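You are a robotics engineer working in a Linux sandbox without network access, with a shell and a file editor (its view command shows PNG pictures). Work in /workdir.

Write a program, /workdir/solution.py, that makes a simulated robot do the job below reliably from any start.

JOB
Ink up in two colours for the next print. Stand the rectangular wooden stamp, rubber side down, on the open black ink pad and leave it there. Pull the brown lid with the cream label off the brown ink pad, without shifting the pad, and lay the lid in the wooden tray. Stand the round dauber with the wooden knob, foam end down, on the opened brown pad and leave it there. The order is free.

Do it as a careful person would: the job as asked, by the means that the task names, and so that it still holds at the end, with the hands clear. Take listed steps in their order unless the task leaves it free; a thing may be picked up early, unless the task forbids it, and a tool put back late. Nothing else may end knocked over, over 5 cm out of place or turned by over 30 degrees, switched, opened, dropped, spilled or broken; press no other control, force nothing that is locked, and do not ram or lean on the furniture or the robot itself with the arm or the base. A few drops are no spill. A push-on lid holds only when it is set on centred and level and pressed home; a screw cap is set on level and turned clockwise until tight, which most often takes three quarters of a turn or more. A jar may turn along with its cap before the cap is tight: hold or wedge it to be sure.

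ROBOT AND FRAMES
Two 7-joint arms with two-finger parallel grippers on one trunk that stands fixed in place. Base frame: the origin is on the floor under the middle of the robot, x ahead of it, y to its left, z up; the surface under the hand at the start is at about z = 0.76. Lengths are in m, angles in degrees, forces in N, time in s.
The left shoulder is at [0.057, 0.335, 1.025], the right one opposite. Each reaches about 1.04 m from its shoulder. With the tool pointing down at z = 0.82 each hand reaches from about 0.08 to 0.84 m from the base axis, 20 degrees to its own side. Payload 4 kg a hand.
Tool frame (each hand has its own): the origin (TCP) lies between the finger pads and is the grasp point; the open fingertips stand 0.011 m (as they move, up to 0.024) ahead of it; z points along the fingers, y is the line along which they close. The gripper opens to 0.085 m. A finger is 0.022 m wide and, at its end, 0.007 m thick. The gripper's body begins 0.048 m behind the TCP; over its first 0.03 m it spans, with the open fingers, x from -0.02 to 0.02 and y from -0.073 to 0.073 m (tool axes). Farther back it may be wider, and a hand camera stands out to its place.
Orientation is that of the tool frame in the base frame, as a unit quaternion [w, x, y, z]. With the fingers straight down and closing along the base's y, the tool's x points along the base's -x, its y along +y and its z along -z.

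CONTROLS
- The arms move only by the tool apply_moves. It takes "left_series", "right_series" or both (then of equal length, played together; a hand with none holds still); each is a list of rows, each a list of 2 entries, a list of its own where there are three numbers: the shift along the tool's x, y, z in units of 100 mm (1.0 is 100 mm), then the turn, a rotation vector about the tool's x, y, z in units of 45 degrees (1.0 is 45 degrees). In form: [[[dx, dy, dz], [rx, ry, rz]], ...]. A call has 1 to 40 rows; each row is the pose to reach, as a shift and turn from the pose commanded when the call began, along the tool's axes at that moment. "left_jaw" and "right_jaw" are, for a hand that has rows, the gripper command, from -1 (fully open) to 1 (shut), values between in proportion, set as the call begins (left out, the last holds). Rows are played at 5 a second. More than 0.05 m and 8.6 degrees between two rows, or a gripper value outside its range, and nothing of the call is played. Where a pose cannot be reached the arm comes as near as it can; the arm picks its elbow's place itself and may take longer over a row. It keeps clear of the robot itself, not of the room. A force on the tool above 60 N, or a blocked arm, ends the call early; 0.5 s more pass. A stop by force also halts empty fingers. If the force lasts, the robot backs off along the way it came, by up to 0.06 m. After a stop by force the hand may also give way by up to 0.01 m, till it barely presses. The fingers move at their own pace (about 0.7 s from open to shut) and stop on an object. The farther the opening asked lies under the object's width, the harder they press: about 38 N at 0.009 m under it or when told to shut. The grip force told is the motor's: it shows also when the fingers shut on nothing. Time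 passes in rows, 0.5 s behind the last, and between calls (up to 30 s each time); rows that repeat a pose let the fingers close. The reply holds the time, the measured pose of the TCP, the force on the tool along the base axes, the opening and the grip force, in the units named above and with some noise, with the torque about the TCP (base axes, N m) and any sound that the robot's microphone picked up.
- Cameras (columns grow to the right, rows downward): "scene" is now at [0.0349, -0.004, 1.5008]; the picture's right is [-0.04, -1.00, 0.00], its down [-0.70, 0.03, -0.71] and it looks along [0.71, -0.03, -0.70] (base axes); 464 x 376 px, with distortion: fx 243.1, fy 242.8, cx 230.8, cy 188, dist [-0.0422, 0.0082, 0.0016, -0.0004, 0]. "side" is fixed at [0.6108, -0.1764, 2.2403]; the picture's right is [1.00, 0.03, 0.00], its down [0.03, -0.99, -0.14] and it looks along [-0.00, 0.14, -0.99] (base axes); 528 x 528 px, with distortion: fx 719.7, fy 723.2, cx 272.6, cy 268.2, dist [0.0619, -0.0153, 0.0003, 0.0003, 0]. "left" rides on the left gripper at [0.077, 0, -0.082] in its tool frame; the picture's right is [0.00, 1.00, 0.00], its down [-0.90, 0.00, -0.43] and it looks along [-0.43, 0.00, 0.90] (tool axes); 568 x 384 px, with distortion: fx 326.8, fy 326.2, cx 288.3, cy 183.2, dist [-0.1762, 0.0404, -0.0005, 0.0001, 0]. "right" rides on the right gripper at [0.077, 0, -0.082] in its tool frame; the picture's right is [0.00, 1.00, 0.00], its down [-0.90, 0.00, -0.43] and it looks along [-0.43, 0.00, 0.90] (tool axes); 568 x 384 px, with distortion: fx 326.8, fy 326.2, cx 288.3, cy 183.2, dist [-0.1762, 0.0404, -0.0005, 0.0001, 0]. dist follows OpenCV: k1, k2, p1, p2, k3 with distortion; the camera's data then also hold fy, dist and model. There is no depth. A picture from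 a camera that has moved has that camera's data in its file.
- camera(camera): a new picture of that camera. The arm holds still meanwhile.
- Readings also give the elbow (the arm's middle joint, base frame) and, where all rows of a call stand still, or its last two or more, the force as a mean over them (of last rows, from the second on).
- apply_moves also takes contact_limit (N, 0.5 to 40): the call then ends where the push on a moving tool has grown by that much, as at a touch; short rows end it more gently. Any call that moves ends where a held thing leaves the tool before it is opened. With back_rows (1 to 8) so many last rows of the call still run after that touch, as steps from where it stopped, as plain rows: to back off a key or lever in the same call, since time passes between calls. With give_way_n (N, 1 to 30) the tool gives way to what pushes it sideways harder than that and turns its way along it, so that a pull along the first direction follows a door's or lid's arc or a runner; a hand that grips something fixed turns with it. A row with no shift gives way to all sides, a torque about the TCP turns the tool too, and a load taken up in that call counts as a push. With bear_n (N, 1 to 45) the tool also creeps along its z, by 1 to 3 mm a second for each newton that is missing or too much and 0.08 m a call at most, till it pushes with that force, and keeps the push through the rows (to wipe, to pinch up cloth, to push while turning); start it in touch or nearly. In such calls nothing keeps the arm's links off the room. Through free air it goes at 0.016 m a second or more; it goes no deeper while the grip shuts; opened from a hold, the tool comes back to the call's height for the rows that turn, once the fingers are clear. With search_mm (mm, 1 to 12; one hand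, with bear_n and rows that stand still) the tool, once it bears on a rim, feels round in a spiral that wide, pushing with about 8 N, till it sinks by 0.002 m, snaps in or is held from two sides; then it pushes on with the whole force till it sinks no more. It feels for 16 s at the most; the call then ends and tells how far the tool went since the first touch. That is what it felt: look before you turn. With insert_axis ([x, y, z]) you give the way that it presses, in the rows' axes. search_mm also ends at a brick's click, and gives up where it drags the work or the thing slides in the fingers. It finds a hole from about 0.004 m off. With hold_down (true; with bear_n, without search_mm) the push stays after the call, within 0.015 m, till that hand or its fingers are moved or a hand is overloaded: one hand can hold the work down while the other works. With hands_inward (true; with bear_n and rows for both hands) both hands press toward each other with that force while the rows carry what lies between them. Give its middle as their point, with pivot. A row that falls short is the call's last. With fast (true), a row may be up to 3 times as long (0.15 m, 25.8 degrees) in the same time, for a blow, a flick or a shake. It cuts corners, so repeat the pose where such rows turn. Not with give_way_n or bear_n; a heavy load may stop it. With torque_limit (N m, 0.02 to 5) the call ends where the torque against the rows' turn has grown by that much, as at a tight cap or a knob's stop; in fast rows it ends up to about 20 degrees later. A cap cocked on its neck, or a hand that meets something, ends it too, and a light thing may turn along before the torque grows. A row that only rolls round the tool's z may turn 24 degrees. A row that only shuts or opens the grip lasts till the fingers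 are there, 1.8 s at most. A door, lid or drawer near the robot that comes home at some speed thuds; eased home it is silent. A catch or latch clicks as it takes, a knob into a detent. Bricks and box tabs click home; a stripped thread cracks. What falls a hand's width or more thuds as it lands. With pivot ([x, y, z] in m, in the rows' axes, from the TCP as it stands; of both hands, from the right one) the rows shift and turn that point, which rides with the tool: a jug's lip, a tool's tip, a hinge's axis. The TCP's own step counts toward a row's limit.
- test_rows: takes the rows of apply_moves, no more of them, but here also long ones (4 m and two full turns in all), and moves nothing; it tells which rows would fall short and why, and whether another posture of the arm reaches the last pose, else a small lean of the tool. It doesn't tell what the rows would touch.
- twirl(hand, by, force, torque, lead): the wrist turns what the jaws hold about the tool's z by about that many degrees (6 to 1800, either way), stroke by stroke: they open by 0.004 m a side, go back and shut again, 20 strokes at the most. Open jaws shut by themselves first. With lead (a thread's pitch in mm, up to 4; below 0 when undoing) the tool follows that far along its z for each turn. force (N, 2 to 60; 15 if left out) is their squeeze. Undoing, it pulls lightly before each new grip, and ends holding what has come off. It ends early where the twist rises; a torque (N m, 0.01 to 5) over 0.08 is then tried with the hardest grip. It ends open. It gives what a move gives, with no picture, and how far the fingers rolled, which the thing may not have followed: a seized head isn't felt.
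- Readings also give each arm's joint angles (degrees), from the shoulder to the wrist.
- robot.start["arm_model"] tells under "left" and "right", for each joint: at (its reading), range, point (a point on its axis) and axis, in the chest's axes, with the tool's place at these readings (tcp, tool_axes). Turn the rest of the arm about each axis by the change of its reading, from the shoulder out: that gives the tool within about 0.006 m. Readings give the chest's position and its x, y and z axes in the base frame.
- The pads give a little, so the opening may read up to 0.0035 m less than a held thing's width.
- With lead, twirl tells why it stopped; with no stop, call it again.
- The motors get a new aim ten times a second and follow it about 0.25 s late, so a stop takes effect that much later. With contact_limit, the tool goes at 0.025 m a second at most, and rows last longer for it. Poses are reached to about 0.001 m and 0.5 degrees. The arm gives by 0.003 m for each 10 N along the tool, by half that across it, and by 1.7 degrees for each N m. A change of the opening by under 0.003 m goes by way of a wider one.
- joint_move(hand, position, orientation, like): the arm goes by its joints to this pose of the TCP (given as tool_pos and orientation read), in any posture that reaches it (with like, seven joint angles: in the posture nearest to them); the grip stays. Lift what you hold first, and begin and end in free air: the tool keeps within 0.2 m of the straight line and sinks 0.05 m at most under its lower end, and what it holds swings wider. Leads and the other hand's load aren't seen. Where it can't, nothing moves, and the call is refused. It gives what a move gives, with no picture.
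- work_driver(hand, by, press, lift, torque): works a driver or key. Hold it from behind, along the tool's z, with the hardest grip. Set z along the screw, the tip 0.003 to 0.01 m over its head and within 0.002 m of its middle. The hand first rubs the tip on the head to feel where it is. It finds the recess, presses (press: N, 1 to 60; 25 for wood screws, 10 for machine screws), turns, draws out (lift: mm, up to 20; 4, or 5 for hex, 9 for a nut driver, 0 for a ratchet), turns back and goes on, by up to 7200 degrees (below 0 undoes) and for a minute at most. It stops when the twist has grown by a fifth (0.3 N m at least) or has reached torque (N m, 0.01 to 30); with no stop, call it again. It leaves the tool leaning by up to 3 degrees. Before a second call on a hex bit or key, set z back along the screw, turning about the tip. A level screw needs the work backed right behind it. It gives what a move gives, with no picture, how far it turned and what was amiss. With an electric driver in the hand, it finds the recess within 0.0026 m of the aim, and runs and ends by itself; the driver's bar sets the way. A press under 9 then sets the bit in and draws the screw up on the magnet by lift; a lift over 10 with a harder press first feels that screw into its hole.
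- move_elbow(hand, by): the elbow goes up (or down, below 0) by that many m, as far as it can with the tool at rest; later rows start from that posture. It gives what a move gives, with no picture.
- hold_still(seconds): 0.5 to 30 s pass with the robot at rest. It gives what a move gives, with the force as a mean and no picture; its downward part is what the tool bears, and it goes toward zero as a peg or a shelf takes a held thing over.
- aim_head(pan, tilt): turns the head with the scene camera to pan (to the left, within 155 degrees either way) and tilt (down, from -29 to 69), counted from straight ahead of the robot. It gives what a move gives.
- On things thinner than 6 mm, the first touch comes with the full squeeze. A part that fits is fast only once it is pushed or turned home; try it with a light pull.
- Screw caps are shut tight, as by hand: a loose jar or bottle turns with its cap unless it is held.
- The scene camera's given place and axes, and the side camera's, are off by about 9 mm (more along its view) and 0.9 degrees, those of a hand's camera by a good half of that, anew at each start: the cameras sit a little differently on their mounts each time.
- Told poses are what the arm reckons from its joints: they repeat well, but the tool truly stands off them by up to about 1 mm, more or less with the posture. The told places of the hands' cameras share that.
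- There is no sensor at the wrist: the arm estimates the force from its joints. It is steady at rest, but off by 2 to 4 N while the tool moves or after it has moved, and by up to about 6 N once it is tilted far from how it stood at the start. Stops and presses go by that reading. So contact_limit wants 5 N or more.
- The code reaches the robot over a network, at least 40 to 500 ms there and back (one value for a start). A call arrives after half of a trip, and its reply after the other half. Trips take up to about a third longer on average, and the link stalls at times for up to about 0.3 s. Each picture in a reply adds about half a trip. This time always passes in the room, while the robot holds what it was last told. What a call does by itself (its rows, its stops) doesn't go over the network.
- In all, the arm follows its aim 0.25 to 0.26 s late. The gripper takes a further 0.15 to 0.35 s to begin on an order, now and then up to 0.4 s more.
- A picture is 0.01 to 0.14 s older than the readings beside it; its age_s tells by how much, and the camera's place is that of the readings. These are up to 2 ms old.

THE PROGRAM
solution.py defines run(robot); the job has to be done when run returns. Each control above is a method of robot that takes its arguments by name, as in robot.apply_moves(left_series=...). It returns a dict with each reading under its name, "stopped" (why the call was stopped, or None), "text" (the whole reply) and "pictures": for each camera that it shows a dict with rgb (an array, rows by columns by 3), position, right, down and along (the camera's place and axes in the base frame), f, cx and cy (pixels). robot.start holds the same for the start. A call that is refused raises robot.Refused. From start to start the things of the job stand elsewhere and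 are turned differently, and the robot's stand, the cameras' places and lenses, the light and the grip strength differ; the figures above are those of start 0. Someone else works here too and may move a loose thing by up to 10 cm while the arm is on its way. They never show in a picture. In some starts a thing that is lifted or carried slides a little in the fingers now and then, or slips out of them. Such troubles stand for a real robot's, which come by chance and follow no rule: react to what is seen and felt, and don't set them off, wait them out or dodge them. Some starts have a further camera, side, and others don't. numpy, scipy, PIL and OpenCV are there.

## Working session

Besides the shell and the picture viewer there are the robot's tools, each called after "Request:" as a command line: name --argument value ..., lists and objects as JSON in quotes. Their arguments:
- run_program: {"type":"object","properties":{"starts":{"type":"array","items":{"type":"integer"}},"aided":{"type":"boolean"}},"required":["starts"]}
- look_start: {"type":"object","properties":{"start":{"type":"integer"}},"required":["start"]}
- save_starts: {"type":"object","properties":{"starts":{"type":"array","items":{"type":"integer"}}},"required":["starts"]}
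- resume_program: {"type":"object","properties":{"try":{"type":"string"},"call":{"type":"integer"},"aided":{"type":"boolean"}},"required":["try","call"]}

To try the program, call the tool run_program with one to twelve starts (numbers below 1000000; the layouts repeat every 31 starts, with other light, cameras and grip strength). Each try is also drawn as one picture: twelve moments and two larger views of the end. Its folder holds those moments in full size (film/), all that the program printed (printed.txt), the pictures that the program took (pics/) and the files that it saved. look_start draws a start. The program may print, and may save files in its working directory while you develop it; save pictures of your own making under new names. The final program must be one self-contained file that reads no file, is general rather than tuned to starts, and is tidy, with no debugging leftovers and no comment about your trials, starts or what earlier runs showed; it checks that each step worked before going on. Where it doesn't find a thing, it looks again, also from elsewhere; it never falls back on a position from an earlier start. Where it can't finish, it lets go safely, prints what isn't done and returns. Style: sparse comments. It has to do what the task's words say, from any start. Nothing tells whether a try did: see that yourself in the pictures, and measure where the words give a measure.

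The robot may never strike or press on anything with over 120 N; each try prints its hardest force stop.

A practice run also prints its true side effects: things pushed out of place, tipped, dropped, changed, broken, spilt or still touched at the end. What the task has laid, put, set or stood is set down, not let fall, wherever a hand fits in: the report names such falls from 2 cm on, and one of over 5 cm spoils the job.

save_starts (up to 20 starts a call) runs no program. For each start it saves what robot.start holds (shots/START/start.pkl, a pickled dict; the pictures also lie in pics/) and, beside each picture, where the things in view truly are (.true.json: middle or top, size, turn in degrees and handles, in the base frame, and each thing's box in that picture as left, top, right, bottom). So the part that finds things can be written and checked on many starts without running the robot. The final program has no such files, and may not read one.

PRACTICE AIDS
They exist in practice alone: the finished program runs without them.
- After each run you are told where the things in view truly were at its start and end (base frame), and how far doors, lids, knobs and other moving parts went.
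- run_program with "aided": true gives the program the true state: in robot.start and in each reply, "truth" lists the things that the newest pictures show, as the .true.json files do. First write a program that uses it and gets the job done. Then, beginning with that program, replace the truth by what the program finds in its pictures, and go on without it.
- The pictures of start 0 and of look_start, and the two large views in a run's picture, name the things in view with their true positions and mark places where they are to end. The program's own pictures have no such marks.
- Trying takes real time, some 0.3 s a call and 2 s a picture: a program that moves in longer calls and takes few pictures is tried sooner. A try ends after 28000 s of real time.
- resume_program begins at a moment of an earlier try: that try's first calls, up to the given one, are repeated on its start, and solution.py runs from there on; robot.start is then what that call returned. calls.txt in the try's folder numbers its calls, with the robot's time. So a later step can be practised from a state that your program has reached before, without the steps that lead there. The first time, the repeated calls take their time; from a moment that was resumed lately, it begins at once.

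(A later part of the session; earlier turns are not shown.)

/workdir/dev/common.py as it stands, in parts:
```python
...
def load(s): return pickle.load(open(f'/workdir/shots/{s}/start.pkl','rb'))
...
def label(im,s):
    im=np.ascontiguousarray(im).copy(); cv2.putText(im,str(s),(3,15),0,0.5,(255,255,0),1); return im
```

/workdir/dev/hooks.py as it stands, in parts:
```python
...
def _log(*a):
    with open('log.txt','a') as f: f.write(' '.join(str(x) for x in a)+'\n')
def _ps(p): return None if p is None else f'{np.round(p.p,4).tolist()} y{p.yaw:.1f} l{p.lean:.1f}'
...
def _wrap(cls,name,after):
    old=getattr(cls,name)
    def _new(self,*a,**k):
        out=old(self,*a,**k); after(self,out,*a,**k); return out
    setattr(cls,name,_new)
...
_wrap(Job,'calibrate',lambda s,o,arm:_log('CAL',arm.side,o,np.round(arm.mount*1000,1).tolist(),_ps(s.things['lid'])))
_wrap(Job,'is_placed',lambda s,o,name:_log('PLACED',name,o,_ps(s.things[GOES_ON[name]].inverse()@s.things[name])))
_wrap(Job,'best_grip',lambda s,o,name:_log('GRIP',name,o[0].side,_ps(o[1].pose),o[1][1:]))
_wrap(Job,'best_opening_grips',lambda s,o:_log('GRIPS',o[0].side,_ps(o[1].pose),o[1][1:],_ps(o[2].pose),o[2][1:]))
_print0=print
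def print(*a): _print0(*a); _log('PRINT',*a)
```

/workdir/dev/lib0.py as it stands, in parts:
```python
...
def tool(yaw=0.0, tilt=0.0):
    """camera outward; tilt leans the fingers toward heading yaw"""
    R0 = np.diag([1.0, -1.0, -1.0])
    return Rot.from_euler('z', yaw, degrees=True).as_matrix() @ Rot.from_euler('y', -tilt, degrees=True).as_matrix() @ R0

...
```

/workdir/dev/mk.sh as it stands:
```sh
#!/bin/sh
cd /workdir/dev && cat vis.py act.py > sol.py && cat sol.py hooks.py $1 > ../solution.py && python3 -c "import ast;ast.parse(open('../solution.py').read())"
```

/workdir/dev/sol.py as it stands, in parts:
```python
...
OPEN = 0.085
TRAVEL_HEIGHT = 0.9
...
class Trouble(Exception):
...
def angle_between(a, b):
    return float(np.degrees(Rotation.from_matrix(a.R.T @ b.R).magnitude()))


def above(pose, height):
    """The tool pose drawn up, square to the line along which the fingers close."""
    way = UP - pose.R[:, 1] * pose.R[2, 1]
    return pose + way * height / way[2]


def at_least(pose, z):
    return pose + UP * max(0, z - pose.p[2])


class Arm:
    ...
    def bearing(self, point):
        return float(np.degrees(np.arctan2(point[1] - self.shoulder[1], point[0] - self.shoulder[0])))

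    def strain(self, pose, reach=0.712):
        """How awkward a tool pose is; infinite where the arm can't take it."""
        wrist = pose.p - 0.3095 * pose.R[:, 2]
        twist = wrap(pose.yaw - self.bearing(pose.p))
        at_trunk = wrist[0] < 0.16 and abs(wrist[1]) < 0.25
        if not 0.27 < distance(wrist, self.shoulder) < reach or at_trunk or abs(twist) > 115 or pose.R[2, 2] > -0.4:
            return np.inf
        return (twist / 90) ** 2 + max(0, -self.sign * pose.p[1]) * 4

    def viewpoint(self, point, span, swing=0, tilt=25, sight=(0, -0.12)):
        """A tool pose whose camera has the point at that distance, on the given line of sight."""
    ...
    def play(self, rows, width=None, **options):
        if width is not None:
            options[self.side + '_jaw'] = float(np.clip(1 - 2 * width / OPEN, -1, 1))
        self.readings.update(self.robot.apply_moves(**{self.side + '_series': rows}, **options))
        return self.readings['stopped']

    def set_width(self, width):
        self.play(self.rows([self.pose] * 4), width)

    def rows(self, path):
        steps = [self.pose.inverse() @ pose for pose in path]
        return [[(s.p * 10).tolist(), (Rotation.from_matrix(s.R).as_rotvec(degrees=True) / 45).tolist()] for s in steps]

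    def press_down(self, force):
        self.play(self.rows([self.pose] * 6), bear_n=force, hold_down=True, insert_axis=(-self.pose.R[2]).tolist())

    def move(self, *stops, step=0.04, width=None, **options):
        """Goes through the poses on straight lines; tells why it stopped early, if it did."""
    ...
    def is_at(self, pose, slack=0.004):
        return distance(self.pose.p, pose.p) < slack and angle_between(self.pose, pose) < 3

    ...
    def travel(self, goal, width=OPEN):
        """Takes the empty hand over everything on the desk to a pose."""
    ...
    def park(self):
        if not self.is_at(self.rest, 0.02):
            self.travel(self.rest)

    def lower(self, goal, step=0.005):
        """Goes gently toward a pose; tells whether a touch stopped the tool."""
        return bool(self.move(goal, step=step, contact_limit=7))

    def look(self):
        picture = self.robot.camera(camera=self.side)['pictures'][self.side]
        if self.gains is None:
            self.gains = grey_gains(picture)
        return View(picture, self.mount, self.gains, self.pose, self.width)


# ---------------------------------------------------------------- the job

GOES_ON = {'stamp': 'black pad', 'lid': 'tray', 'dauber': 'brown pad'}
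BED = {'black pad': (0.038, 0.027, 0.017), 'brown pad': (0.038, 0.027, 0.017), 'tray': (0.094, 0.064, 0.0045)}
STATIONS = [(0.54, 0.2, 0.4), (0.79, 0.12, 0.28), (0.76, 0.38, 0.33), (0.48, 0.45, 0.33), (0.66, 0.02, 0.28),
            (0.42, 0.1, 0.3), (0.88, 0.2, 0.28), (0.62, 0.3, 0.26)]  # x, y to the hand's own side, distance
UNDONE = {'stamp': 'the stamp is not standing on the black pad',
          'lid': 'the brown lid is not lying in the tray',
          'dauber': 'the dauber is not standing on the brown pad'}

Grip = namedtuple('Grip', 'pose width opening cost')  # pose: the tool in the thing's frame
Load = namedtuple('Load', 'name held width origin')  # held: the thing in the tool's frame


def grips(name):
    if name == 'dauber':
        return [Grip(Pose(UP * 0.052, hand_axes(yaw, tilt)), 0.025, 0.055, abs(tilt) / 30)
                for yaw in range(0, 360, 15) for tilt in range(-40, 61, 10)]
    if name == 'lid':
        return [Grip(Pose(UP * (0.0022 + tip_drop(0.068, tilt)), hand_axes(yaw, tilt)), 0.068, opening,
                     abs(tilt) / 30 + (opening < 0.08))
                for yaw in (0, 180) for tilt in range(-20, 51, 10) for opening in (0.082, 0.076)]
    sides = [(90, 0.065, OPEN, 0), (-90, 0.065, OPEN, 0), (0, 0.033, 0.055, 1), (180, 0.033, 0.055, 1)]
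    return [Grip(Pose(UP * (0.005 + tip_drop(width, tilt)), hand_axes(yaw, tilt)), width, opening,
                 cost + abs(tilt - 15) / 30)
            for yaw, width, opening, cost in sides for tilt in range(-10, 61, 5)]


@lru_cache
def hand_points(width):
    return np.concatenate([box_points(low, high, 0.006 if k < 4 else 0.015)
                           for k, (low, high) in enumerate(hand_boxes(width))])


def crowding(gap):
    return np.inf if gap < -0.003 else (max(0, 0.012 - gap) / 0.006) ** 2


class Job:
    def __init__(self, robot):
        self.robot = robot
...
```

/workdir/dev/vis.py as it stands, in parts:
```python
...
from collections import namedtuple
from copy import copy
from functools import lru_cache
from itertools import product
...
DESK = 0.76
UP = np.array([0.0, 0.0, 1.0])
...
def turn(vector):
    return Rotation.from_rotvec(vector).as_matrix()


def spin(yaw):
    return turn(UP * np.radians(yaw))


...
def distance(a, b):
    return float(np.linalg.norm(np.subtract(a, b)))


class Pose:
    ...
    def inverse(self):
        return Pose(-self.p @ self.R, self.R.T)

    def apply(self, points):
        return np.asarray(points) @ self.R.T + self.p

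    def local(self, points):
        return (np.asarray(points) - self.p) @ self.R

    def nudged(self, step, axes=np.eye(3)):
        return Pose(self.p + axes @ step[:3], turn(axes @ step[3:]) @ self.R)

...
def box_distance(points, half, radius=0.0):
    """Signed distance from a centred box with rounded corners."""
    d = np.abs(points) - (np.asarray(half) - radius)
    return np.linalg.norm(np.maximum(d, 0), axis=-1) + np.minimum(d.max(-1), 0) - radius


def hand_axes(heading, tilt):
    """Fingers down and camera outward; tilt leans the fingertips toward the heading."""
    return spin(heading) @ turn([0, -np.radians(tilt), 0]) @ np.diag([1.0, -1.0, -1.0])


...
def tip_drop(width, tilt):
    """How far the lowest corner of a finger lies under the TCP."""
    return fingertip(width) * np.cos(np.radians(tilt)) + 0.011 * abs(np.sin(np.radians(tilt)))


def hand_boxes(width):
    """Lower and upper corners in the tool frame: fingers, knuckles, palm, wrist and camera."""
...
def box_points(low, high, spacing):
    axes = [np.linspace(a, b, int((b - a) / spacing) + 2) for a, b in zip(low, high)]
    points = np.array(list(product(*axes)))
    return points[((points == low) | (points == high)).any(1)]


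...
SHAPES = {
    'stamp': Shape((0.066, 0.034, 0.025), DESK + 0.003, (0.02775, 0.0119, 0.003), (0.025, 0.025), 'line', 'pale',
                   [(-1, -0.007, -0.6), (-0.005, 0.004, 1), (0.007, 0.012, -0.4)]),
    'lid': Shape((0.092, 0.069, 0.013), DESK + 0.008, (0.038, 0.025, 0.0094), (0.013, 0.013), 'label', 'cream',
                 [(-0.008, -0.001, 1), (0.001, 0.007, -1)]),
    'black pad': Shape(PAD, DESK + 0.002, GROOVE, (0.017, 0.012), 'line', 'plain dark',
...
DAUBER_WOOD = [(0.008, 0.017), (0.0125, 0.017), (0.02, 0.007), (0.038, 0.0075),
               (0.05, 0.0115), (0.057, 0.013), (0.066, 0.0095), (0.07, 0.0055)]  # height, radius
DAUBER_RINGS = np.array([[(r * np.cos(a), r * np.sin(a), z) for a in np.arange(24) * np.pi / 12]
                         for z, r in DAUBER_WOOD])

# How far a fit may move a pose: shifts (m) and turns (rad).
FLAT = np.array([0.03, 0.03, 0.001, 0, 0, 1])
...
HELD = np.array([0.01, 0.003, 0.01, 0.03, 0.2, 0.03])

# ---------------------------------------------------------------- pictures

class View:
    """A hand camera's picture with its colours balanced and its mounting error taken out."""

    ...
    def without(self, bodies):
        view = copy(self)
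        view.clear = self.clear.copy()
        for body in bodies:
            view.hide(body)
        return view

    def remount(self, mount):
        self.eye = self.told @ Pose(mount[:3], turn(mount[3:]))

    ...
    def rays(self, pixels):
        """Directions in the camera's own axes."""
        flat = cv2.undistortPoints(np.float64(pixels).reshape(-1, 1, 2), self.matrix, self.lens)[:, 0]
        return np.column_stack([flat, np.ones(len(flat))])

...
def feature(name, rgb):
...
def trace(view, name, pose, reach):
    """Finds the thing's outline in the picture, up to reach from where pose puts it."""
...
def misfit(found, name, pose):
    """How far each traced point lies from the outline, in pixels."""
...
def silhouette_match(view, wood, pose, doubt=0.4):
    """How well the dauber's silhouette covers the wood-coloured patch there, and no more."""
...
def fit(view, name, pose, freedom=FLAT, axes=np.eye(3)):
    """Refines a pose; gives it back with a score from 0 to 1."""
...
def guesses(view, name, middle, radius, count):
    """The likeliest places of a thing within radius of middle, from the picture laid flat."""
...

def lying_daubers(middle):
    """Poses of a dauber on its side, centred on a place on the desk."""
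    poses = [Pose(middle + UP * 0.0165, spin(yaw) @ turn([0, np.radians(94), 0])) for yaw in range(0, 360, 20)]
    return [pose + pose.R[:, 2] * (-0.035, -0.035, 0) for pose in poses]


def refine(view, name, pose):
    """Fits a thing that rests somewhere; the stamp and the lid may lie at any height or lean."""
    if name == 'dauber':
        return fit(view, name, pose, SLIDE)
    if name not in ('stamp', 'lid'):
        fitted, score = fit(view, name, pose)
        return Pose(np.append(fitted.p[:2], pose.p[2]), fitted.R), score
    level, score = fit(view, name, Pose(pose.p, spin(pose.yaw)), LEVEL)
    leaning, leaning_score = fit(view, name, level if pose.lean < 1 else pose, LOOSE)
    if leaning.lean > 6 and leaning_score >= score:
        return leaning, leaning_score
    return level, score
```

```bash
cd /workdir/dev; cat > ik.py <<'E'
import pickle,numpy as np
from sol import *
S=pickle.load(open('/workdir/shots/0/start.pkl','rb')); M=S['arm_model']; CH=np.array([0,0,1.0249])
def model(side):
    m=M[side]; J=m['joints'] if 'joints' in m else None
    return m
if __name__=='__main__':
    print({k:(v if k!='joints' else [ (j['at'],j['range']) for j in v]) for k,v in M['right'].items()})
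E
python3 ik.py | cut -c1-900; ls ../shots/0; python3 -c "
import json,glob
t=json.load(open(glob.glob('/workdir/shots/0/**/*side*.true.json',recursive=True)[0] if glob.glob('/workdir/shots/0/**/*side*.true.json',recursive=True) else glob.glob('/workdir/shots/0/**/*.true.json',recursive=True)[0])); print(str(t)[:500])"
```

```text
{'at': [-14.12, 31.17, -49.78, 83.53, 23.99, 76.4, 142.81], 'range': [[-175.0, 175.0], [-126.0, 126.0], [-175.0, 175.0], [2.0, 145.0], [-175.0, 175.0], [-117.0, 117.0], [-175.0, 175.0]], 'point': [[0.06, -0.33, -0.1284], [0.0587, -0.3352, 0.0], [0.1627, -0.368, 0.18], [0.2653, -0.3895, 0.3625], [0.4236, -0.262, 0.3159], [0.5055, -0.1996, 0.291], [0.5053, -0.1995, 0.1235]], 'axis': [[0.0, 0.0, 1.0], [0.2439, 0.9698, 0.0], [-0.502, 0.1263, -0.8556], [-0.4761, 0.7856, 0.3952], [-0.7741, -0.5876, 0.2356], [-0.6046, 0.7965, 0.0001], [0.0004, 0.0002, 1.0]], 'slides': [False, False, False, False, False, False, False], 'tcp': [0.5053, -0.1996, -0.0185], 'tool_axes': [[-1.0, -0.0002, 0.0004], [-0.0002, 1.0, -0.0002], [-0.0004, -0.0002, -1.0]]}
pics
start.pkl
{'time_s': 0.0, 'things': [{'name': 'wooden stamp', 'centre': [0.815, 0.183, 0.776], 'size': [0.066, 0.034, 0.025], 'yaw': -90.0, 'tilt': 0, 'foot_top_z': [0.763, 0.788], 'box': [362, 183, 380, 216]}, {'name': 'black ink pad', 'centre': [0.859, -0.009, 0.771], 'size': [0.092, 0.069, 0.017], 'yaw': -74.0, 'tilt': 0, 'foot_top_z': [0.762, 0.779], 'box': [369, 268, 413, 318]}, {'name': 'sepia ink pad', 'centre': [0.59, 0.0, 0.768], 'size': [0.092, 0.069, 0.017], 'yaw': 0.0, 'tilt': 0, 'foot_top_z':
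```

```bash
cd /workdir/dev; python3 - <<'E'
s=open('vis.py').read()
# bodies, lying pose, held fit
s=s.replace('''# How far a fit may move''','''KNOB = np.array([0, 0, 0.057])

# How far a fit may move''').replace("for z, r in DAUBER_WOOD])\n\nKNOB","for z, r in DAUBER_WOOD])\nKNOB")
s=s.replace('''

# ---------------------------------------------------------------- pictures
''','''

def body(name, pose):
    """Points whose hull is the thing; the first half of them lie on its foot."""
    a, b, height = SHAPES[name].size
    if name == 'dauber':
        rim = DAUBER_RINGS[0, :, :2]
        return pose.apply([(x, y, 0) for x, y in rim] + [(0.7 * x, 0.7 * y, height) for x, y in rim])
    return pose.apply([(x, y, z) for z in (0, height) for x in (-a / 2, a / 2) for y in (-b / 2, b / 2)])


def lying(knob, foot):
    """The dauber on its side, from the middles of its knob and its foot."""
    x, y, z = knob - foot
    axes = spin(np.degrees(np.arctan2(y, x))) @ turn([0, np.arctan2(np.hypot(x, y), z), 0])
    return Pose(knob - axes @ KNOB, axes)


# ---------------------------------------------------------------- pictures
''')
old=s[s.index('def lying_daubers('):s.index('def refine(')]
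s=s.replace(old,'')
s+='''

def fit_held(view, name, tool, held):
    """Fits a thing between the fingers, where it may have slid down or swung."""
    best, best_score = tool @ held, 0.0
    for slide, swing in product((0, 0.009, 0.018), (0, 0.3, -0.3)):
        start = tool @ Pose(np.zeros(3), turn([0, swing, 0])) @ held - UP * slide
        pose, score = fit(view, name, start, HELD, tool.R)
        if score > best_score + 0.03:
            best, best_score = pose, score
        if best_score > 0.72:
            break
    return best, best_score
'''
open('vis.py','w').write(s)

a=open('act.py').read()
head=a[:a.index('# ---------------------------------------------------------------- the job')]
head=head.replace('''        at_trunk = wrist[0] < 0.16 and abs(wrist[1]) < 0.25
        if not 0.27 < distance(wrist, self.shoulder) < reach or at_trunk or abs(twist) > 115 or pose.R[2, 2] > -0.4:
            return np.inf
        return (twist / 90) ** 2 + max(0, -self.sign * pose.p[1]) * 4
''','''        inward = -pose.R[:, 2] @ spin(self.bearing(wrist))[:, 0]
        at_trunk = wrist[0] < 0.16 and abs(wrist[1]) < 0.25
        in_reach = 0.27 < distance(wrist, self.shoulder) < reach
        if at_trunk or not in_reach or abs(twist) > 115 or inward > 0.5 or pose.R[2, 2] > -0.4:
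            return np.inf
        return (twist / 90) ** 2 + max(0, -self.sign * pose.p[1]) * 4
''').replace('''    def lower(self, goal, step=0.005):
        """Goes gently toward a pose; tells whether a touch stopped the tool."""
        return bool(self.move(goal, step=step, contact_limit=7))
''','''    def lower(self, goal, step=0.005, force=7):
        """Goes gently toward a pose; tells whether a touch stopped the tool."""
        return bool(self.move(goal, step=step, contact_limit=force))
''')
job='''# ---------------------------------------------------------------- the job

GOES_ON = {'stamp': 'black pad', 'lid': 'tray', 'dauber': 'brown pad'}
HIDDEN_BY = {'black pad': ['stamp'], 'tray': ['lid'], 'brown pad': ['lid', 'dauber']}
BED = {'black pad': (0.038, 0.027, 0.017), 'brown pad': (0.038, 0.027, 0.017), 'tray': (0.094, 0.064, 0.0045)}
STATIONS = [(0.54, 0.2, 0.4), (0.79, 0.12, 0.28), (0.76, 0.38, 0.33), (0.48, 0.45, 0.33), (0.66, 0.02, 0.28),
            (0.42, 0.1, 0.3), (0.88, 0.2, 0.28), (0.62, 0.3, 0.26)]  # x, y to the hand's own side, distance
ATTEMPTS = 6
UNDONE = {'stamp': 'the stamp is not standing on the black pad',
          'lid': 'the brown lid is not lying in the tray',
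          'dauber': 'the dauber is not standing on the brown pad'}

Grip = namedtuple('Grip', 'pose width opening cost')  # pose: the tool in the thing's frame
Load = namedtuple('Load', 'name held width origin')  # held: the thing in the tool's frame
Plan = namedtuple('Plan', 'cost arm grip')


def grips(name, pose):
    if name == 'dauber' and pose.lean > 45:
        flat = lying(np.array([-0.057, 0, 0.013]), UP * 0.017)
        ways = [hand_axes(0, tilt) for tilt in (60, 50, 40, 0)] + [hand_axes(180, tilt) for tilt in (-30, 0)]
        return [Grip(flat.inverse() @ Pose(flat.apply(KNOB) - axes @ (-0.005 * axes[2, 0], 0, 0.0155), axes),
                     0.025, 0.05, 0) for axes in ways]
    if name == 'dauber':
        return [Grip(Pose(UP * 0.052, hand_axes(yaw, tilt)), 0.025, 0.055, abs(tilt) / 30)
                for yaw in range(0, 360, 15) for tilt in range(-20, 61, 10)]
    if name == 'tray':
        walls = [(spin(yaw), 0.067 if yaw % 180 == 0 else 0.097) for yaw in range(0, 360, 90)]
        return [Grip(Pose(axes @ (0, side * half, 0.033), axes @ hand_axes(0, 0)), 0.006, 0.03, 0)
                for axes, half in walls for side in (-1, 1)]
    if name == 'lid':
        return [Grip(Pose(UP * (0.0022 + tip_drop(0.068, tilt)), hand_axes(yaw, tilt)), 0.068, opening,
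                     abs(tilt) / 30 + (opening < 0.08))
                for yaw in (0, 180) for tilt in range(-20, 51, 10) for opening in (0.082, 0.076)]
    sides = [(90, 0.065, OPEN, 0), (-90, 0.065, OPEN, 0), (0, 0.033, 0.055, 1), (180, 0.033, 0.055, 1)]
    return [Grip(Pose(UP * (0.005 + tip_drop(width, tilt)), hand_axes(yaw, tilt)), width, opening,
                 cost + abs(tilt - 15) / 30)
            for yaw, width, opening, cost in sides for tilt in range(-10, 61, 5)]


@lru_cache
def hand_points(width):
    return np.concatenate([box_points(low, high, 0.006 if k < 4 else 0.015)
                           for k, (low, high) in enumerate(hand_boxes(width))])


def crowding(gap):
    return np.inf if gap < -0.003 else (max(0, 0.012 - gap) / 0.006) ** 2


def cheapest(options):
    return min(options, key=lambda option: option[0])


class Job:
    def __init__(self, robot):
        self.robot = robot
        readings = dict(robot.start)
        self.arms = [Arm(robot, readings, side) for side in ('left', 'right')]
        self.things = {}
        self.done = set()
        self.attempts = dict.fromkeys(GOES_ON, 0)
        self.opened = self.made_room = False

    def other(self, arm):
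        return self.arms[arm is self.arms[0]]

    # ---- seeing

    def lies_over(self, point, name, margin=0.004):
        return name in self.things and box_distance(self.things[name].local(point)[:2], BED[name][:2]) < margin

    def surface(self, point):
        """The height of what is known to lie under a point."""
        return max([DESK] + [self.things[name].p[2] + BED[name][2] for name in BED if self.lies_over(point, name)])

    def on_surface(self, point, height=0.0):
        return np.append(point[:2], self.surface(point) + height)

    def resting(self, name, pose):
        """Where a thing that is let go at a pose comes to rest."""
        if name == 'dauber' and pose.lean > 45:
            return lying(self.on_surface(pose.apply(KNOB), 0.013), self.on_surface(pose.p, 0.017))
        return Pose(self.on_surface(pose.p), spin(0 if name == 'dauber' else pose.yaw))

    def measure(self, view, name, pose):
        pose, score = refine(view, name, pose)
        if name == 'dauber' and abs(self.resting(name, pose).p[2] - pose.p[2]) > 0.003:
            return refine(view, name, self.resting(name, pose))
        return pose, score

    def postures(self, view, name, guess):
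        if name != 'dauber':
            return [guess]
        wood, middle = feature('wood', view.rgb), guess.p + UP * 0.035
        sight = (middle - view.eye.p) / (middle[2] - view.eye.p[2])
        upright = Pose(middle + sight * (self.surface(middle) - DESK))
        middle = middle + sight * (self.surface(middle) - DESK - 0.02)
        halves = [spin(yaw)[:, 0] * 0.03 for yaw in range(0, 360, 20)]
        toppled = [self.resting(name, lying(middle + half, middle - half)) for half in halves]
        return [self.resting(name, upright), max(toppled, key=lambda pose: silhouette_match(view, wood, pose))]

    def spot(self, view, name, radius=0.14):
        """Updates a thing's pose from a picture, first where it was, then within radius; tells if it was seen."""
        view = view.without(body(n, self.things[n]) for n in HIDDEN_BY.get(name, []) if n in self.things)
        known = self.things.get(name)
        best, best_score = None, 0.76 if name == 'dauber' else 0.69
        if known is not None:
            pose, score = self.measure(view, name, known)
            if score > (0.65 if name == 'dauber' else 0.5) and distance(pose.p, known.p) < 0.015:
                only_confirms = score < 0.8 and distance(pose.p, known.p) < 0.005
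                best, best_score = known if only_confirms else pose, max(best_score, score + 0.1)
        if best_score < 0.9:
            axis, foot = view.eye.R[:, 2], SHAPES[name].foot
            middle = view.eye.p + axis * (foot - view.eye.p[2]) / axis[2] if known is None else known.p
            for guess in guesses(view, name, np.append(middle[:2], foot), radius, 5):
                for start in self.postures(view, name, guess):
                    pose, score = self.measure(view, name, start)
                    if score > best_score and DESK - 0.012 < pose.p[2] < DESK + 0.04:
                        best, best_score = pose, score
                if best_score > 0.9:
                    break
        if best is not None:
            self.things[name] = best
        return best is not None

    def look_at(self, point, span, arm=None, **how):
        arm = arm or min(self.arms, key=lambda a: distance(a.shoulder, point) - 0.05 * (not a.is_at(a.rest, 0.02)))
        self.other(arm).park()
        arm.travel(arm.viewpoint(np.asarray(point), span, **how))
        return arm.look()

    def look_close(self, name, farther=0.0, **how):
        before = self.things[name]
        span = (0.3 if name == 'tray' else 0.2) + farther
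        view = self.look_at(before.apply(UP * SHAPES[name].size[2] * 0.6), span, **how)
        if not self.spot(view, name, 0.14 + farther):
            return None
        if farther or distance(before.p, self.things[name].p) > 0.04:
            span = 0.3 if name == 'tray' else 0.2
            view = self.look_at(self.things[name].apply(UP * SHAPES[name].size[2] * 0.6), span)
            return view if self.spot(view, name, 0.06) else None
        return view

    def stations(self):
        for (x, y, span), arm in product(STATIONS, self.arms):
            point = (x, y * arm.sign, DESK)
            yield self.look_at(point, span, arm, swing=-arm.bearing(point))

    def locate(self, name):
        """Looks at a thing from close by, searching the desk if need be; gives the picture."""
        if name in self.things:
            view = self.look_close(name) or self.look_close(name, 0.1, swing=30, tilt=15)
            if view:
                return view
        for far_view in self.stations():
            self.things.pop(name, None)
            view = self.spot(far_view, name, 0.33) and self.look_close(name)
            if view:
                return view
        self.things.pop(name, None)
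        raise Trouble(f'the {name} was not found')

    def calibrate(self, arm):
        """Works out how the hand's camera sits on its mount, from four pictures of the lid's label."""
        scale = np.array([0.003, 0.003, 0.006, 0.006, 0.006, 0.006, 0.02, 0.02, 0.1])
        lid, sightings = self.things['lid'], []
        for span, swing, tilt, sight in ((0.28, 0, 28, (0.35, -0.12)), (0.19, 70, 20, (0, -0.12)),
                                         (0.19, -60, 20, (0, -0.12)), (0.17, 0, 12, (-0.25, -0.15))):
            view = self.look_at(lid.apply(UP * 0.013), span, arm, swing=swing * arm.sign, tilt=tilt, sight=sight)
            if not self.spot(view, 'lid', 0.06):
                return False
            sightings.append(trace(view, 'lid', self.things['lid'], 0.002))
        lid = Pose(np.append(lid.p[:2], SHAPES['lid'].foot), spin(self.things['lid'].yaw))

        def lid_for(x):
            ahead, aside, yaw = (x * scale)[6:]
            return lid.nudged(np.array([ahead, aside, 0, 0, 0, yaw]))

        def errors(x):
            for sighting in sightings:
                sighting.view.remount((x * scale)[:6])
            return np.concatenate([misfit(s, 'lid', lid_for(x)) for s in sightings] + [0.7 * x[:6]])
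        result = least_squares(errors, np.zeros(9), loss='soft_l1')
        if np.percentile(np.abs(result.fun), 90) > 1.5 or np.abs(result.x[:6]).max() > 5:
            return False
        arm.mount = (result.x * scale)[:6]
        self.things['lid'] = lid_for(result.x)
        return True

    def closed_pad(self):
        """The brown pad's pose while its lid is on."""
        lid = self.things['lid']
        self.things['brown pad'] = Pose(np.append(lid.p[:2], DESK), spin(lid.yaw))
        return self.things['brown pad']

    def prepare(self):
        for arm in self.arms:
            arm.move(at_least(arm.pose, TRAVEL_HEIGHT + 0.05))
            arm.swing(arm.rest)
        for arm in self.arms:
            if not arm.is_at(arm.rest, 0.02):
                arm.swing(arm.rest)
            arm.look()
        self.locate('lid')
        for arm in self.arms:
            for _ in range(3):
                if self.calibrate(arm):
                    break
                self.locate('lid')
        self.closed_pad()
        for view in self.stations():
            if all([name in self.things or self.spot(view, name, 0.33) for name in SHAPES]):
                break

    # ---- planning

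    def clearance(self, points, ignore):
        """The least distance from points to the known things; very negative under the desk top."""
        gaps = [1.0 if points[:, 2].min() > DESK else -1.0]
        for name, pose in self.things.items():
            if name not in ignore:
                size = np.array(SHAPES[name].size)
                q = pose.local(points) - UP * size[2] / 2
                side = box_distance(q[:, :2], size[:2] / 2, size[0] / 2 if name == 'dauber' else 0.004)
                if name == 'tray':
                    side = np.abs(side + 0.003) - 0.003
                over = np.abs(q[:, 2]) - size[2] / 2
                gaps.append(box_distance(np.column_stack([side, over]) + 1, (1, 1)).min())
        return min(gaps)

    def cost(self, arm, pose, opening, ignore, reach=0.712):
        strain = arm.strain(pose, reach)
        if strain == np.inf:
            return strain
        return strain + crowding(self.clearance(pose.apply(hand_points(opening)), ignore))

    def targets(self, name):
        onto = GOES_ON[name]
        yaws = range(0, 360, {'stamp': 180, 'lid': 90, 'dauber': 15}[name])
        return [self.things[onto] @ Pose(UP * BED[onto][2], spin(yaw)) for yaw in yaws]

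    def best_place(self, arm, name, targets, held, start, opening, reach=0.712):
        """The cost and the tool pose for setting a held thing down at one of the targets."""
        goals = [target @ held.inverse() for target in targets]
        return cheapest((self.cost(arm, goal, opening, [name], reach) + (angle_between(start, goal) / 120) ** 4, goal)
                        for goal in goals)

    def best_grip(self, name, targets):
        thing = self.things[name]
        picks = [Plan(grip.cost + self.cost(arm, thing @ grip.pose, grip.opening, [name]), arm, grip)
                 for arm in self.arms for grip in grips(name, thing)]
        best = Plan(np.inf, None, None)
        for cost, arm, grip in sorted(picks, key=lambda pick: pick.cost):
            if cost < best.cost:
                cost += self.best_place(arm, name, targets, grip.pose.inverse(), thing @ grip.pose, grip.opening)[0]
                best = cheapest([best, Plan(cost, arm, grip)])
        return best

    def best_opening(self):
        """The cost, the hand that holds the brown pad's base, its grip, and the other hand's grip on the lid."""
        pad, lid = self.closed_pad(), self.things['lid']

        def grip(arm, thing, pose):
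            cost, opening = cheapest((self.cost(arm, thing @ pose, opening, ['lid', 'brown pad']) + extra, opening)
                                     for opening, extra in ((0.079, 0), (0.075, 1)))
            return Grip(pose, 0.068, opening, cost)
        options = []
        for holder, yaw, back, tilt in product(self.arms, (0, 180), (0.025, 0.031, 0.037, 0.018, 0.012), (60, 50, 40)):
            puller, facing = self.other(holder), Pose(np.zeros(3), spin(yaw))
            # The two grips lie side by side, or the pull would tip the pad.
            hold = grip(holder, pad, facing @ Pose((-back, 0, 0.0013 + tip_drop(0.067, tilt)), hand_axes(0, tilt)))
            pull = grip(puller, lid, facing @ Pose((0.034 - back + (60 - tilt) * 0.0003, 0,
                                                    0.0024 + tip_drop(0.067, tilt - 60)), hand_axes(0, tilt - 60)))
            cost = hold.cost + pull.cost + (60 - tilt) / 8 + abs(back - 0.025) * 50
            if cost < np.inf:
                cost += self.best_place(puller, 'lid', self.targets('lid'), pull.pose.inverse(), lid @ pull.pose, 0.08)[0]
            options.append((cost, holder, hold, pull))
        return cheapest(options)

    # ---- handling

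    def confirm(self, arm, name):
        """Looks again at a thing that the hand is about to take."""
        before = self.things[name]
        if not self.spot(arm.look(), name):
            raise Trouble(f'the {name} is no longer under the hand')
        if distance(before.p, self.things[name].p) > 0.015 or angle_between(before, self.things[name]) > 12:
            raise Trouble(f'the {name} has moved')
        return self.things[name]

    def reach_round(self, arm, goal):
        """Brings the open fingers down round a thing."""
        arm.move(above(goal, 0.035))
        if arm.lower(goal):
            if arm.pose.p[2] - goal.p[2] > 0.003:
                raise Trouble('the fingers met something')
            arm.move(above(arm.pose, 0.002))

    def take(self, arm, name, grip):
        arm.travel(above(self.things[name] @ grip.pose, 0.055), grip.opening)
        self.reach_round(arm, self.confirm(arm, name) @ grip.pose)
        arm.set_width(0)
        if abs(arm.width - grip.width) > 0.005:
            raise Trouble(f'the fingers did not close on the {name}')
        arm.load = Load(name, arm.pose.inverse() @ self.things[name], arm.width, self.things[name])
        if name != 'tray' and not self.check_load(arm, arm.look()):
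            arm.load = None
            raise Trouble(f'the {name} is not between the fingers')

    def check_load(self, arm, view=None):
        """Makes sure that the thing is still held; with a picture, measures how it sits in the fingers."""
        name, held, width, _ = arm.load
        self.things[name] = arm.pose @ held
        if arm.width < width - 0.008:
            self.things[name] = self.resting(name, self.things[name])
            arm.load = None
            raise Trouble(f'the {name} slipped out of the fingers')
        if view is None:
            return True
        pose, score = fit_held(view, name, arm.pose, held)
        if score > 0.5:
            self.things[name] = pose
            arm.load = arm.load._replace(held=arm.pose.inverse() @ pose)
        return score > 0.5

    def carry(self, arm, goal):
        """Takes the held thing, a little above all that lies on the way, to a place over the goal."""
        name, held = arm.load[:2]
        way = np.linspace((arm.pose @ held).p, (goal @ held).p, 30)
        tops = [body(other, pose)[:, 2].max() for other, pose in self.things.items() if other != name and
                box_distance(pose.local(way)[:, :2], np.array(SHAPES[other].size[:2]) / 2).min() < 0.075]
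        height = max(tops + [DESK + 0.022]) + 0.014
        start, end = (pose + UP * (height - body(name, pose @ held)[:, 2].min()) for pose in (arm.pose, goal))
        stopped = arm.move(at_least(arm.pose, max(start.p[2], end.p[2])), step=0.012) or arm.move(end, step=0.022)
        self.check_load(arm)
        if stopped or not arm.is_at(end, 0.008):
            raise Trouble(f'the hand was held up while carrying the {name}')

    def aim(self, arm, targets):
        """The tool pose that sets the held thing at a target, as it now sits in the fingers."""
        name, held, width, _ = arm.load
        cost, goal = self.best_place(arm, name, targets, held, arm.pose, min(OPEN, width + 0.012), 0.728)
        if cost == np.inf:
            raise Trouble(f'the {name} cannot be set down as it is held')
        return goal

    def set_down(self, arm, targets):
        """Lowers the held thing till it rests and lets go; if it rests at another height, keeps hold of it."""
        self.carry(arm, self.aim(arm, targets))
        self.check_load(arm, arm.look())
        goal = self.aim(arm, targets)
        self.carry(arm, goal)
        touched = arm.lower(goal + UP * 0.007) or arm.lower(goal - UP * 0.012, step=0.002)
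        self.check_load(arm)
        if not touched or abs(arm.pose.p[2] - goal.p[2]) > 0.009:
            return False
        self.let_go(arm)
        return True

    def let_go(self, arm):
        name, held, width, _ = arm.load
        self.things[name] = self.resting(name, arm.pose @ held)
        arm.load = None
        arm.set_width(min(OPEN, width + (0.012 if name == 'lid' else 0.025)))
        arm.move(above(arm.pose, 0.05), step=0.015)

    def target_is_there(self, arm):
        """Looks past the held thing at what it goes on; tells whether that stands where it was."""
        onto = GOES_ON[arm.load.name]
        goal, before = self.aim(arm, self.targets(arm.load.name)), self.things[onto]
        if goal.R[2, 0] < -0.4:
            return True  # The camera looks backward; the touch will tell.
        self.carry(arm, goal - spin(goal.yaw)[:, 0] * (0.01 if onto == 'tray' else 0.045 + 0.035 * goal.R[2, 0]))
        view = arm.look()
        self.check_load(arm, view)
        if self.spot(view, onto):
            return distance(before.p, self.things[onto].p) < 0.02
        arm.move(arm.pose + UP * 0.1, step=0.02)
        self.check_load(arm)
        if not self.spot(arm.look(), onto, 0.2):
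            raise Trouble(f'the {onto} is not where it was')
        return distance(before.p, self.things[onto].p) < 0.005

    def deliver(self, arm):
        name = arm.load.name
        for _ in range(4):
            if self.target_is_there(arm) and self.set_down(arm, self.targets(name)):
                return
        raise Trouble(f'the {name} found no rest on the {GOES_ON[name]}')

    def shift(self, name, targets):
        """Moves a thing to another place on the desk; the tray is slid."""
        cost, arm, grip = self.best_grip(name, targets)
        if cost == np.inf:
            raise Trouble(f'there is no way to move the {name}')
        self.other(arm).park()
        self.take(arm, name, grip)
        if name == 'tray':
            arm.lower(arm.pose + (targets[0].p - self.things[name].p), force=15)
            self.let_go(arm)
        elif not self.set_down(arm, targets):
            raise Trouble(f'the {name} found no rest on the desk')

    def make_room(self):
        """Moves the tray or the dauber a little aside if it crowds the brown pad; tells whether it did."""
        pad, options = self.closed_pad(), [(self.best_opening()[0] - 2.5, None, None)]
        for name in {'tray', 'dauber'} & set(self.things):
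            thing = self.things[name]
            away = pad.R[:, 1] * np.sign(pad.local(thing.p)[1])
            self.things[name] = thing + away * (0.025 if name == 'tray' else 0.05)
            options.append((self.best_opening()[0], name, self.things[name]))
            self.things[name] = thing
        _, name, target = cheapest(options)
        if name is None or self.made_room:
            return False
        self.locate(name)
        self.shift(name, [target])
        self.made_room = True
        return True

    def hold_pad(self, holder, grip):
        """Grips the brown pad's base from one end; gives the way to back off."""
        goal = self.closed_pad() @ grip.pose
        back = -spin(goal.yaw)[:, 0]
        holder.move(at_least(holder.pose, TRAVEL_HEIGHT + 0.04))
        holder.swing(goal + back * 0.025 + UP * 0.15)
        holder.move(goal + back * 0.02 + UP * 0.06, width=grip.opening)
        before = self.confirm(holder, 'lid')
        self.reach_round(holder, self.closed_pad() @ grip.pose)
        if distance(self.confirm(holder, 'lid').p[:2], before.p[:2]) > 0.005:
            raise Trouble('the brown pad is not centred between the fingers')
        holder.set_width(0.066)
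        holder.set_width(0)
        if abs(holder.width - grip.width) > 0.004:
            raise Trouble('the fingers did not close on the brown pad')
        return back

    def pull_lid(self):
        """One hand keeps the pad's base on the desk while the other pulls the lid off; gives that hand."""
        cost, holder, hold, pull = self.best_opening()
        if cost == np.inf:
            raise Trouble('there is no room to hold the brown pad')
        puller = self.other(holder)
        puller.park()
        back = self.hold_pad(holder, hold)
        self.take(puller, 'lid', pull)
        holder.press_down(18)
        start, popped = puller.pose, False
        for _ in range(9):
            puller.play(puller.rows([puller.pose + UP * 0.003] * 2))
            popped = 'pop' in puller.readings['text']
            if popped or puller.pose.p[2] - start.p[2] > 0.01:
                break
        if not popped:
            puller.move(start, step=0.003)
            puller.lower(start - UP * 0.012, step=0.002, force=18)
            self.let_go(puller)
            raise Trouble('the lid did not come free')
        self.opened = True
        holder.move(holder.pose + UP * 0.009, step=0.003, width=hold.opening)
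        holder.set_width(hold.opening)
        puller.move(start + UP * 0.03, step=0.008)
        holder.move(holder.pose + back * 0.05 + UP * 0.03, holder.pose + back * 0.05 + UP * 0.15, step=0.03)
        self.check_load(puller)
        return puller

    def lid_is_on(self):
        lid = self.things['lid']
        seated = lid.lean < 6 and abs(lid.p[2] - SHAPES['lid'].foot) < 0.0035 and not self.lies_over(lid.p, 'tray')
        return seated or not self.opened

    def place(self, name):
        onto, thing = GOES_ON[name], self.things[name]
        if not self.lies_over(thing.p, onto, 0.03):
            self.locate(onto)
        if name == 'lid' and self.lid_is_on():
            if not self.make_room():
                self.deliver(self.pull_lid())
            return
        cost, arm, grip = self.best_grip(name, self.targets(name))
        if cost < np.inf:
            self.other(arm).park()
            self.take(arm, name, grip)
            self.deliver(arm)
        elif name == 'dauber' and thing.lean > 45:
            self.shift(name, self.handier_places(thing))
        else:
            raise Trouble(f'there is no way to take the {name} to the {onto}')

    def handier_places(self, dauber):
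        """Poses near a toppled dauber, clear of other things, from which it can be stood on the pad."""
        places, middle = [], dauber.apply(KNOB / 2)
        for x, y, yaw in product((0, -0.05), (0, -0.06, 0.06), range(0, 360, 45)):
            centre, half = middle + (x, y, 0), spin(yaw)[:, 0] * 0.03
            place = self.things['dauber'] = self.resting('dauber', lying(centre + half, centre - half))
            if self.clearance(body('dauber', place) + UP * 0.002, ['dauber']) > 0.01:
                places.append((self.best_grip('dauber', self.targets('dauber')).cost + 20 * np.hypot(x, y), place))
        self.things['dauber'] = dauber
        return [place for cost, place in sorted(places, key=lambda option: option[0])[:5]] or [dauber]

    def is_placed(self, name):
        onto, view = GOES_ON[name], self.locate(name)
        if self.lies_over(self.things[name].p, onto, 0.03):
            self.spot(view, onto, 0.05)
        elif onto not in self.things:
            return False
        thing = self.things[onto].inverse() @ self.things[name]
        foot = np.split(body(name, thing), 2)[0]
        within = (np.abs(foot[:, :2]) < np.array(BED[onto][:2]) + 0.002).all()
        return within and thing.lean < 8 and abs(thing.p[2] - BED[onto][2]) < 0.006

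    def put_back(self, arm):
        name, held, _, origin = arm.load
        with suppress(Trouble):
            self.carry(arm, origin @ held.inverse())
        if arm.load:
            drop = body(name, arm.pose @ held)[:, 2].min() - DESK + 0.015
            arm.lower(arm.pose - UP * drop, step=0.003, force=18 if name == 'lid' else 7)
            self.let_go(arm)

    def withdraw(self):
        """Puts back whatever is held, and takes both hands away."""
        for arm in self.arms:
            if arm.load:
                self.put_back(arm)
        for arm in sorted(self.arms, key=lambda a: a.pose.R[2, 2]):
            if arm.pose.p[2] < TRAVEL_HEIGHT - 0.02:
                arm.set_width(min(OPEN, arm.width + 0.012))
                clear = above(arm.pose, 0.04)
                arm.move(clear, at_least(clear, TRAVEL_HEIGHT + 0.03), step=0.02)
            if arm.pose.R[2, 2] > -0.75:
                arm.swing(arm.rest)
            arm.park()

    def see_to(self, name):
        """Looks whether a step is done and works at it till it is, or till the attempts are used up."""
        self.done.discard(name)
        while True:
            try:
                if self.is_placed(name):
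                    self.done.add(name)
                if name in self.done or self.attempts[name] >= ATTEMPTS:
                    return
                self.place(name)
            except (Trouble, self.robot.Refused) as trouble:
                print(f'{name}: {trouble}')
            self.withdraw()
            self.attempts[name] += 1
            if self.attempts[name] > ATTEMPTS:
                return

    def work(self):
        """Goes through the steps again and again till one round finds nothing left to do."""
        self.prepare()
        before = None
        while before != self.attempts:
            before = dict(self.attempts)
            for name in GOES_ON:
                if self.attempts[name] <= ATTEMPTS and (name != 'dauber' or 'lid' in self.done):
                    self.see_to(name)


def run(robot):
    job = Job(robot)
    for stage in (job.work, job.withdraw):
        try:
            stage()
        except (Trouble, robot.Refused) as trouble:
            print(f'Stopped: {trouble}')
    undone = [text for name, text in UNDONE.items() if name not in job.done]
    print('Not done: ' + '; '.join(undone) if undone else 'All three steps are done.')
'''
open('act.py','w').write(head+job)
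s=open('vis.py').read().replace('from copy import copy\n','from contextlib import suppress\nfrom copy import copy\n'); open('vis.py','w').write(s)
h=open('hooks.py').read()
h=h.replace("_wrap(Job,'best_grip',lambda s,o,name:_log('GRIP',name,o[0].side,_ps(o[1].pose),o[1][1:]))","_wrap(Job,'take',lambda s,o,arm,name,g:_log('GRIP',name,arm.side,_ps(g.pose),np.round(g[1:],3).tolist()))")
h=h.replace("_wrap(Job,'best_opening_grips',lambda s,o:_log('GRIPS',o[0].side,_ps(o[1].pose),o[1][1:],_ps(o[2].pose),o[2][1:]))","_wrap(Job,'hold_pad',lambda s,o,arm,g:_log('GRIP hold',arm.side,_ps(g.pose),np.round(g[1:],3).tolist()))\n_wrap(Job,'shift',lambda s,o,name,t:_log('GRIP shifted',name,_ps(s.things[name])))")
h=h.replace("_ps(s.things[GOES_ON[name]].inverse()@s.things[name])","GOES_ON[name] in s.things and _ps(s.things[GOES_ON[name]].inverse()@s.things[name])")
open('hooks.py','w').write(h)
E
./mk.sh; cat > p1.py <<'E'
import json,glob,time,types
from sol import *
NM={'wooden stamp':'stamp','black ink pad':'black pad','sepia ink pad':'brown pad','tray for finished cards':'tray','ink dauber':'dauber'}
def job_for(n):
    T={}
    for f in glob.glob(f'/workdir/shots/{n}/**/*.true.json',recursive=True):
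        for t in json.load(open(f))['things']:
            if t['name'] in NM: T[NM[t['name']]]=Pose(t['centre'][:2]+[t['foot_top_z'][0]],spin(0 if 'dauber' in t['name'] else t['yaw']))
    j=Job(types.SimpleNamespace(start={})); j.things=T
    if 'brown pad' in T: T['lid']=T['brown pad']+UP*0.008
    return j
if __name__=='__main__':
  for n in range(31):
    j=job_for(n)
    if len(j.things)<6: print(n,'missing',set(SHAPES)-set(j.things)); 
    if 'tray' not in j.things or 'lid' not in j.things: continue
    t0=time.time(); c,h,hold,pull=j.best_opening(); t1=time.time()-t0
    alt={}
    for name in ('tray','dauber'):
        if name in j.things:
            th=j.things[name]; j.things[name]=th+np.array([0,np.sign(th.p[1]-j.things['lid'].p[1]),0])*(0.025 if name=='tray' else .05); alt[name]=round(j.best_opening()[0],1); j.things[name]=th
    o=[]
    for name in ('stamp','dauber'):
        if name in j.things and GOES_ON[name] in j.things:
            lid=j.things.pop('lid'); p=j.best_grip(name,j.targets(name)); j.things['lid']=lid; o.append((name,round(p.cost,1),p.arm and p.arm.side[0],p.grip and round(180-p.grip.pose.lean)))
    print(n,round(c,1),h.side[0],hold.pose.p[0].round(3),round(180-hold.pose.lean),hold.opening,pull.opening,round(hold.cost,1),round(pull.cost,1),alt if c>2.5 else '',o,round(t1,2))
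E
python3 p1.py | sed 's/np.float64//g'
```

```text
0 0.4 r -0.025 60 0.079 0.079 0.1 0.1  [('stamp', (1.6), 'l', 50), ('dauber', 0.0, 'r', 0)] 0.2
1 0.7 r -0.025 60 0.079 0.079 0.1 0.4  [('stamp', (2.0), 'r', 50), ('dauber', 0.0, 'r', 0)] 0.16
2 0.6 r -0.025 60 0.079 0.079 0.1 0.4  [('stamp', (1.5), 'l', 45), ('dauber', 0.0, 'r', 0)] 0.16
3 0.5 r -0.025 60 0.079 0.079 0.1 0.4  [('stamp', (2.0), 'r', 50), ('dauber', 0.0, 'r', 0)] 0.17
4 0.4 r -0.025 60 0.079 0.079 0.2 0.1  [('stamp', (1.0), 'l', 35), ('dauber', 0.0, 'r', 0)] 0.16
5 0.3 r -0.025 60 0.079 0.079 0.1 0.1  [('stamp', (1.6), 'l', 50), ('dauber', 0.0, 'r', 0)] 0.14
6 0.5 r -0.025 60 0.079 0.079 0.1 0.4  [('stamp', (2.0), 'r', 50), ('dauber', 0.0, 'r', 0)] 0.21
7 0.5 r -0.025 60 0.079 0.079 0.2 0.2  [('stamp', (0.5), 'l', 20), ('dauber', 0.0, 'r', 0)] 0.23
8 2.7 r -0.012 50 0.079 0.079 0.5 0.1 {'tray': 0.4, 'dauber': (2.7)} [('stamp', (1.6), 'l', 50), ('dauber', 0.0, 'r', 0)] 0.17
9 0.4 r -0.025 60 0.079 0.079 0.2 0.1  [('stamp', (1.0), 'l', 35), ('dauber', 0.0, 'r', 0)] 0.19
10 0.3 r -0.025 60 0.079 0.079 0.1 0.1  [('stamp', (1.6), 'l', 50), ('dauber', 0.0, 'r', 0)] 0.13
11 4.1 r -0.037 60 0.079 0.079 3.3 0.2 {'tray': 0.4, 'dauber': (4.1)} [('stamp', (1.0), 'l', 35), ('dauber', 0.0, 'r', 0)] 0.21
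12 8.5 r -0.037 60 0.079 0.075 3.3 4.5 {'tray': (0.4), 'dauber': (8.5)} [('stamp', (1.0), 'l', 35), ('dauber', 0.0, 'r', 0)] 0.19
13 0.3 r -0.025 60 0.079 0.079 0.1 0.1  [('stamp', (1.6), 'l', 50), ('dauber', 0.0, 'r', 0)] 0.17
14 0.3 r -0.025 60 0.079 0.079 0.2 0.1  [('stamp', (1.0), 'l', 35), ('dauber', 0.0, 'r', 0)] 0.22
15 0.6 r -0.025 60 0.079 0.079 0.1 0.4  [('stamp', (2.0), 'r', 50), ('dauber', 0.0, 'r', 0)] 0.15
16 0.5 r -0.025 60 0.079 0.079 0.2 0.2  [('stamp', (0.5), 'l', 20), ('dauber', 0.0, 'r', 0)] 0.21
17 2.7 r -0.031 60 0.079 0.079 0.3 1.8 {'tray': (0.6), 'dauber': (2.7)} [('stamp', (0.5), 'l', 20), ('dauber', 0.0, 'r', 0)] 0.24
18 0.5 r -0.025 60 0.079 0.079 0.1 0.4  [('stamp', (1.4), 'r', 35), ('dauber', 0.0, 'r', 0)] 0.19
19 0.6 r -0.025 60 0.079 0.079 0.4 0.1  [('stamp', (1.1), 'l', 40), ('dauber', (0.2), 'r', 0)] 0.17
20 1.4 r -0.025 60 0.079 0.079 1.0 0.1  [('stamp', (1.0), 'l', 35), ('dauber', 0.0, 'r', 0)] 0.21
21 0.6 r -0.025 60 0.079 0.079 0.2 0.4  [('stamp', (1.1), 'r', 25), ('dauber', 0.0, 'r', 0)] 0.17
22 0.4 r -0.025 60 0.079 0.079 0.2 0.1  [('stamp', (1.0), 'l', 35), ('dauber', 0.3, 'r', 10)] 0.15
23 0.5 r -0.025 60 0.079 0.079 0.4 0.1  [('stamp', (0.5), 'l', 25), ('dauber', (0.2), 'r', 0)] 0.14
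24 5.1 r -0.025 60 0.079 0.079 4.8 0.1 {'tray': (2.2), 'dauber': (5.1)} [('stamp', (1.0), 'l', 35), ('dauber', 0.0, 'r', 0)] 0.16
25 0.7 r -0.025 60 0.079 0.079 0.1 0.4  [('stamp', (1.4), 'r', 35), ('dauber', 0.0, 'r', 0)] 0.12
26 0.3 r -0.025 60 0.079 0.079 0.1 0.1  [('stamp', (1.6), 'l', 50), ('dauber', 0.3, 'r', 10)] 0.11
27 0.6 r -0.025 60 0.079 0.079 0.1 0.4  [('stamp', (2.0), 'r', 50), ('dauber', 0.0, 'r', 0)] 0.1
28 0.6 r -0.025 60 0.079 0.079 0.4 0.1  [('stamp', (0.2), 'l', 15), ('dauber', (0.2), 'r', 0)] 0.19
29 0.6 r -0.025 60 0.079 0.079 0.4 0.1  [('stamp', (0.5), 'l', 25), ('dauber', (0.2), 'r', 0)] 0.17
30 0.6 r -0.025 60 0.079 0.079 0.1 0.4  [('stamp', (1.4), 'r', 35), ('dauber', 0.0, 'r', 0)] 0.19
```

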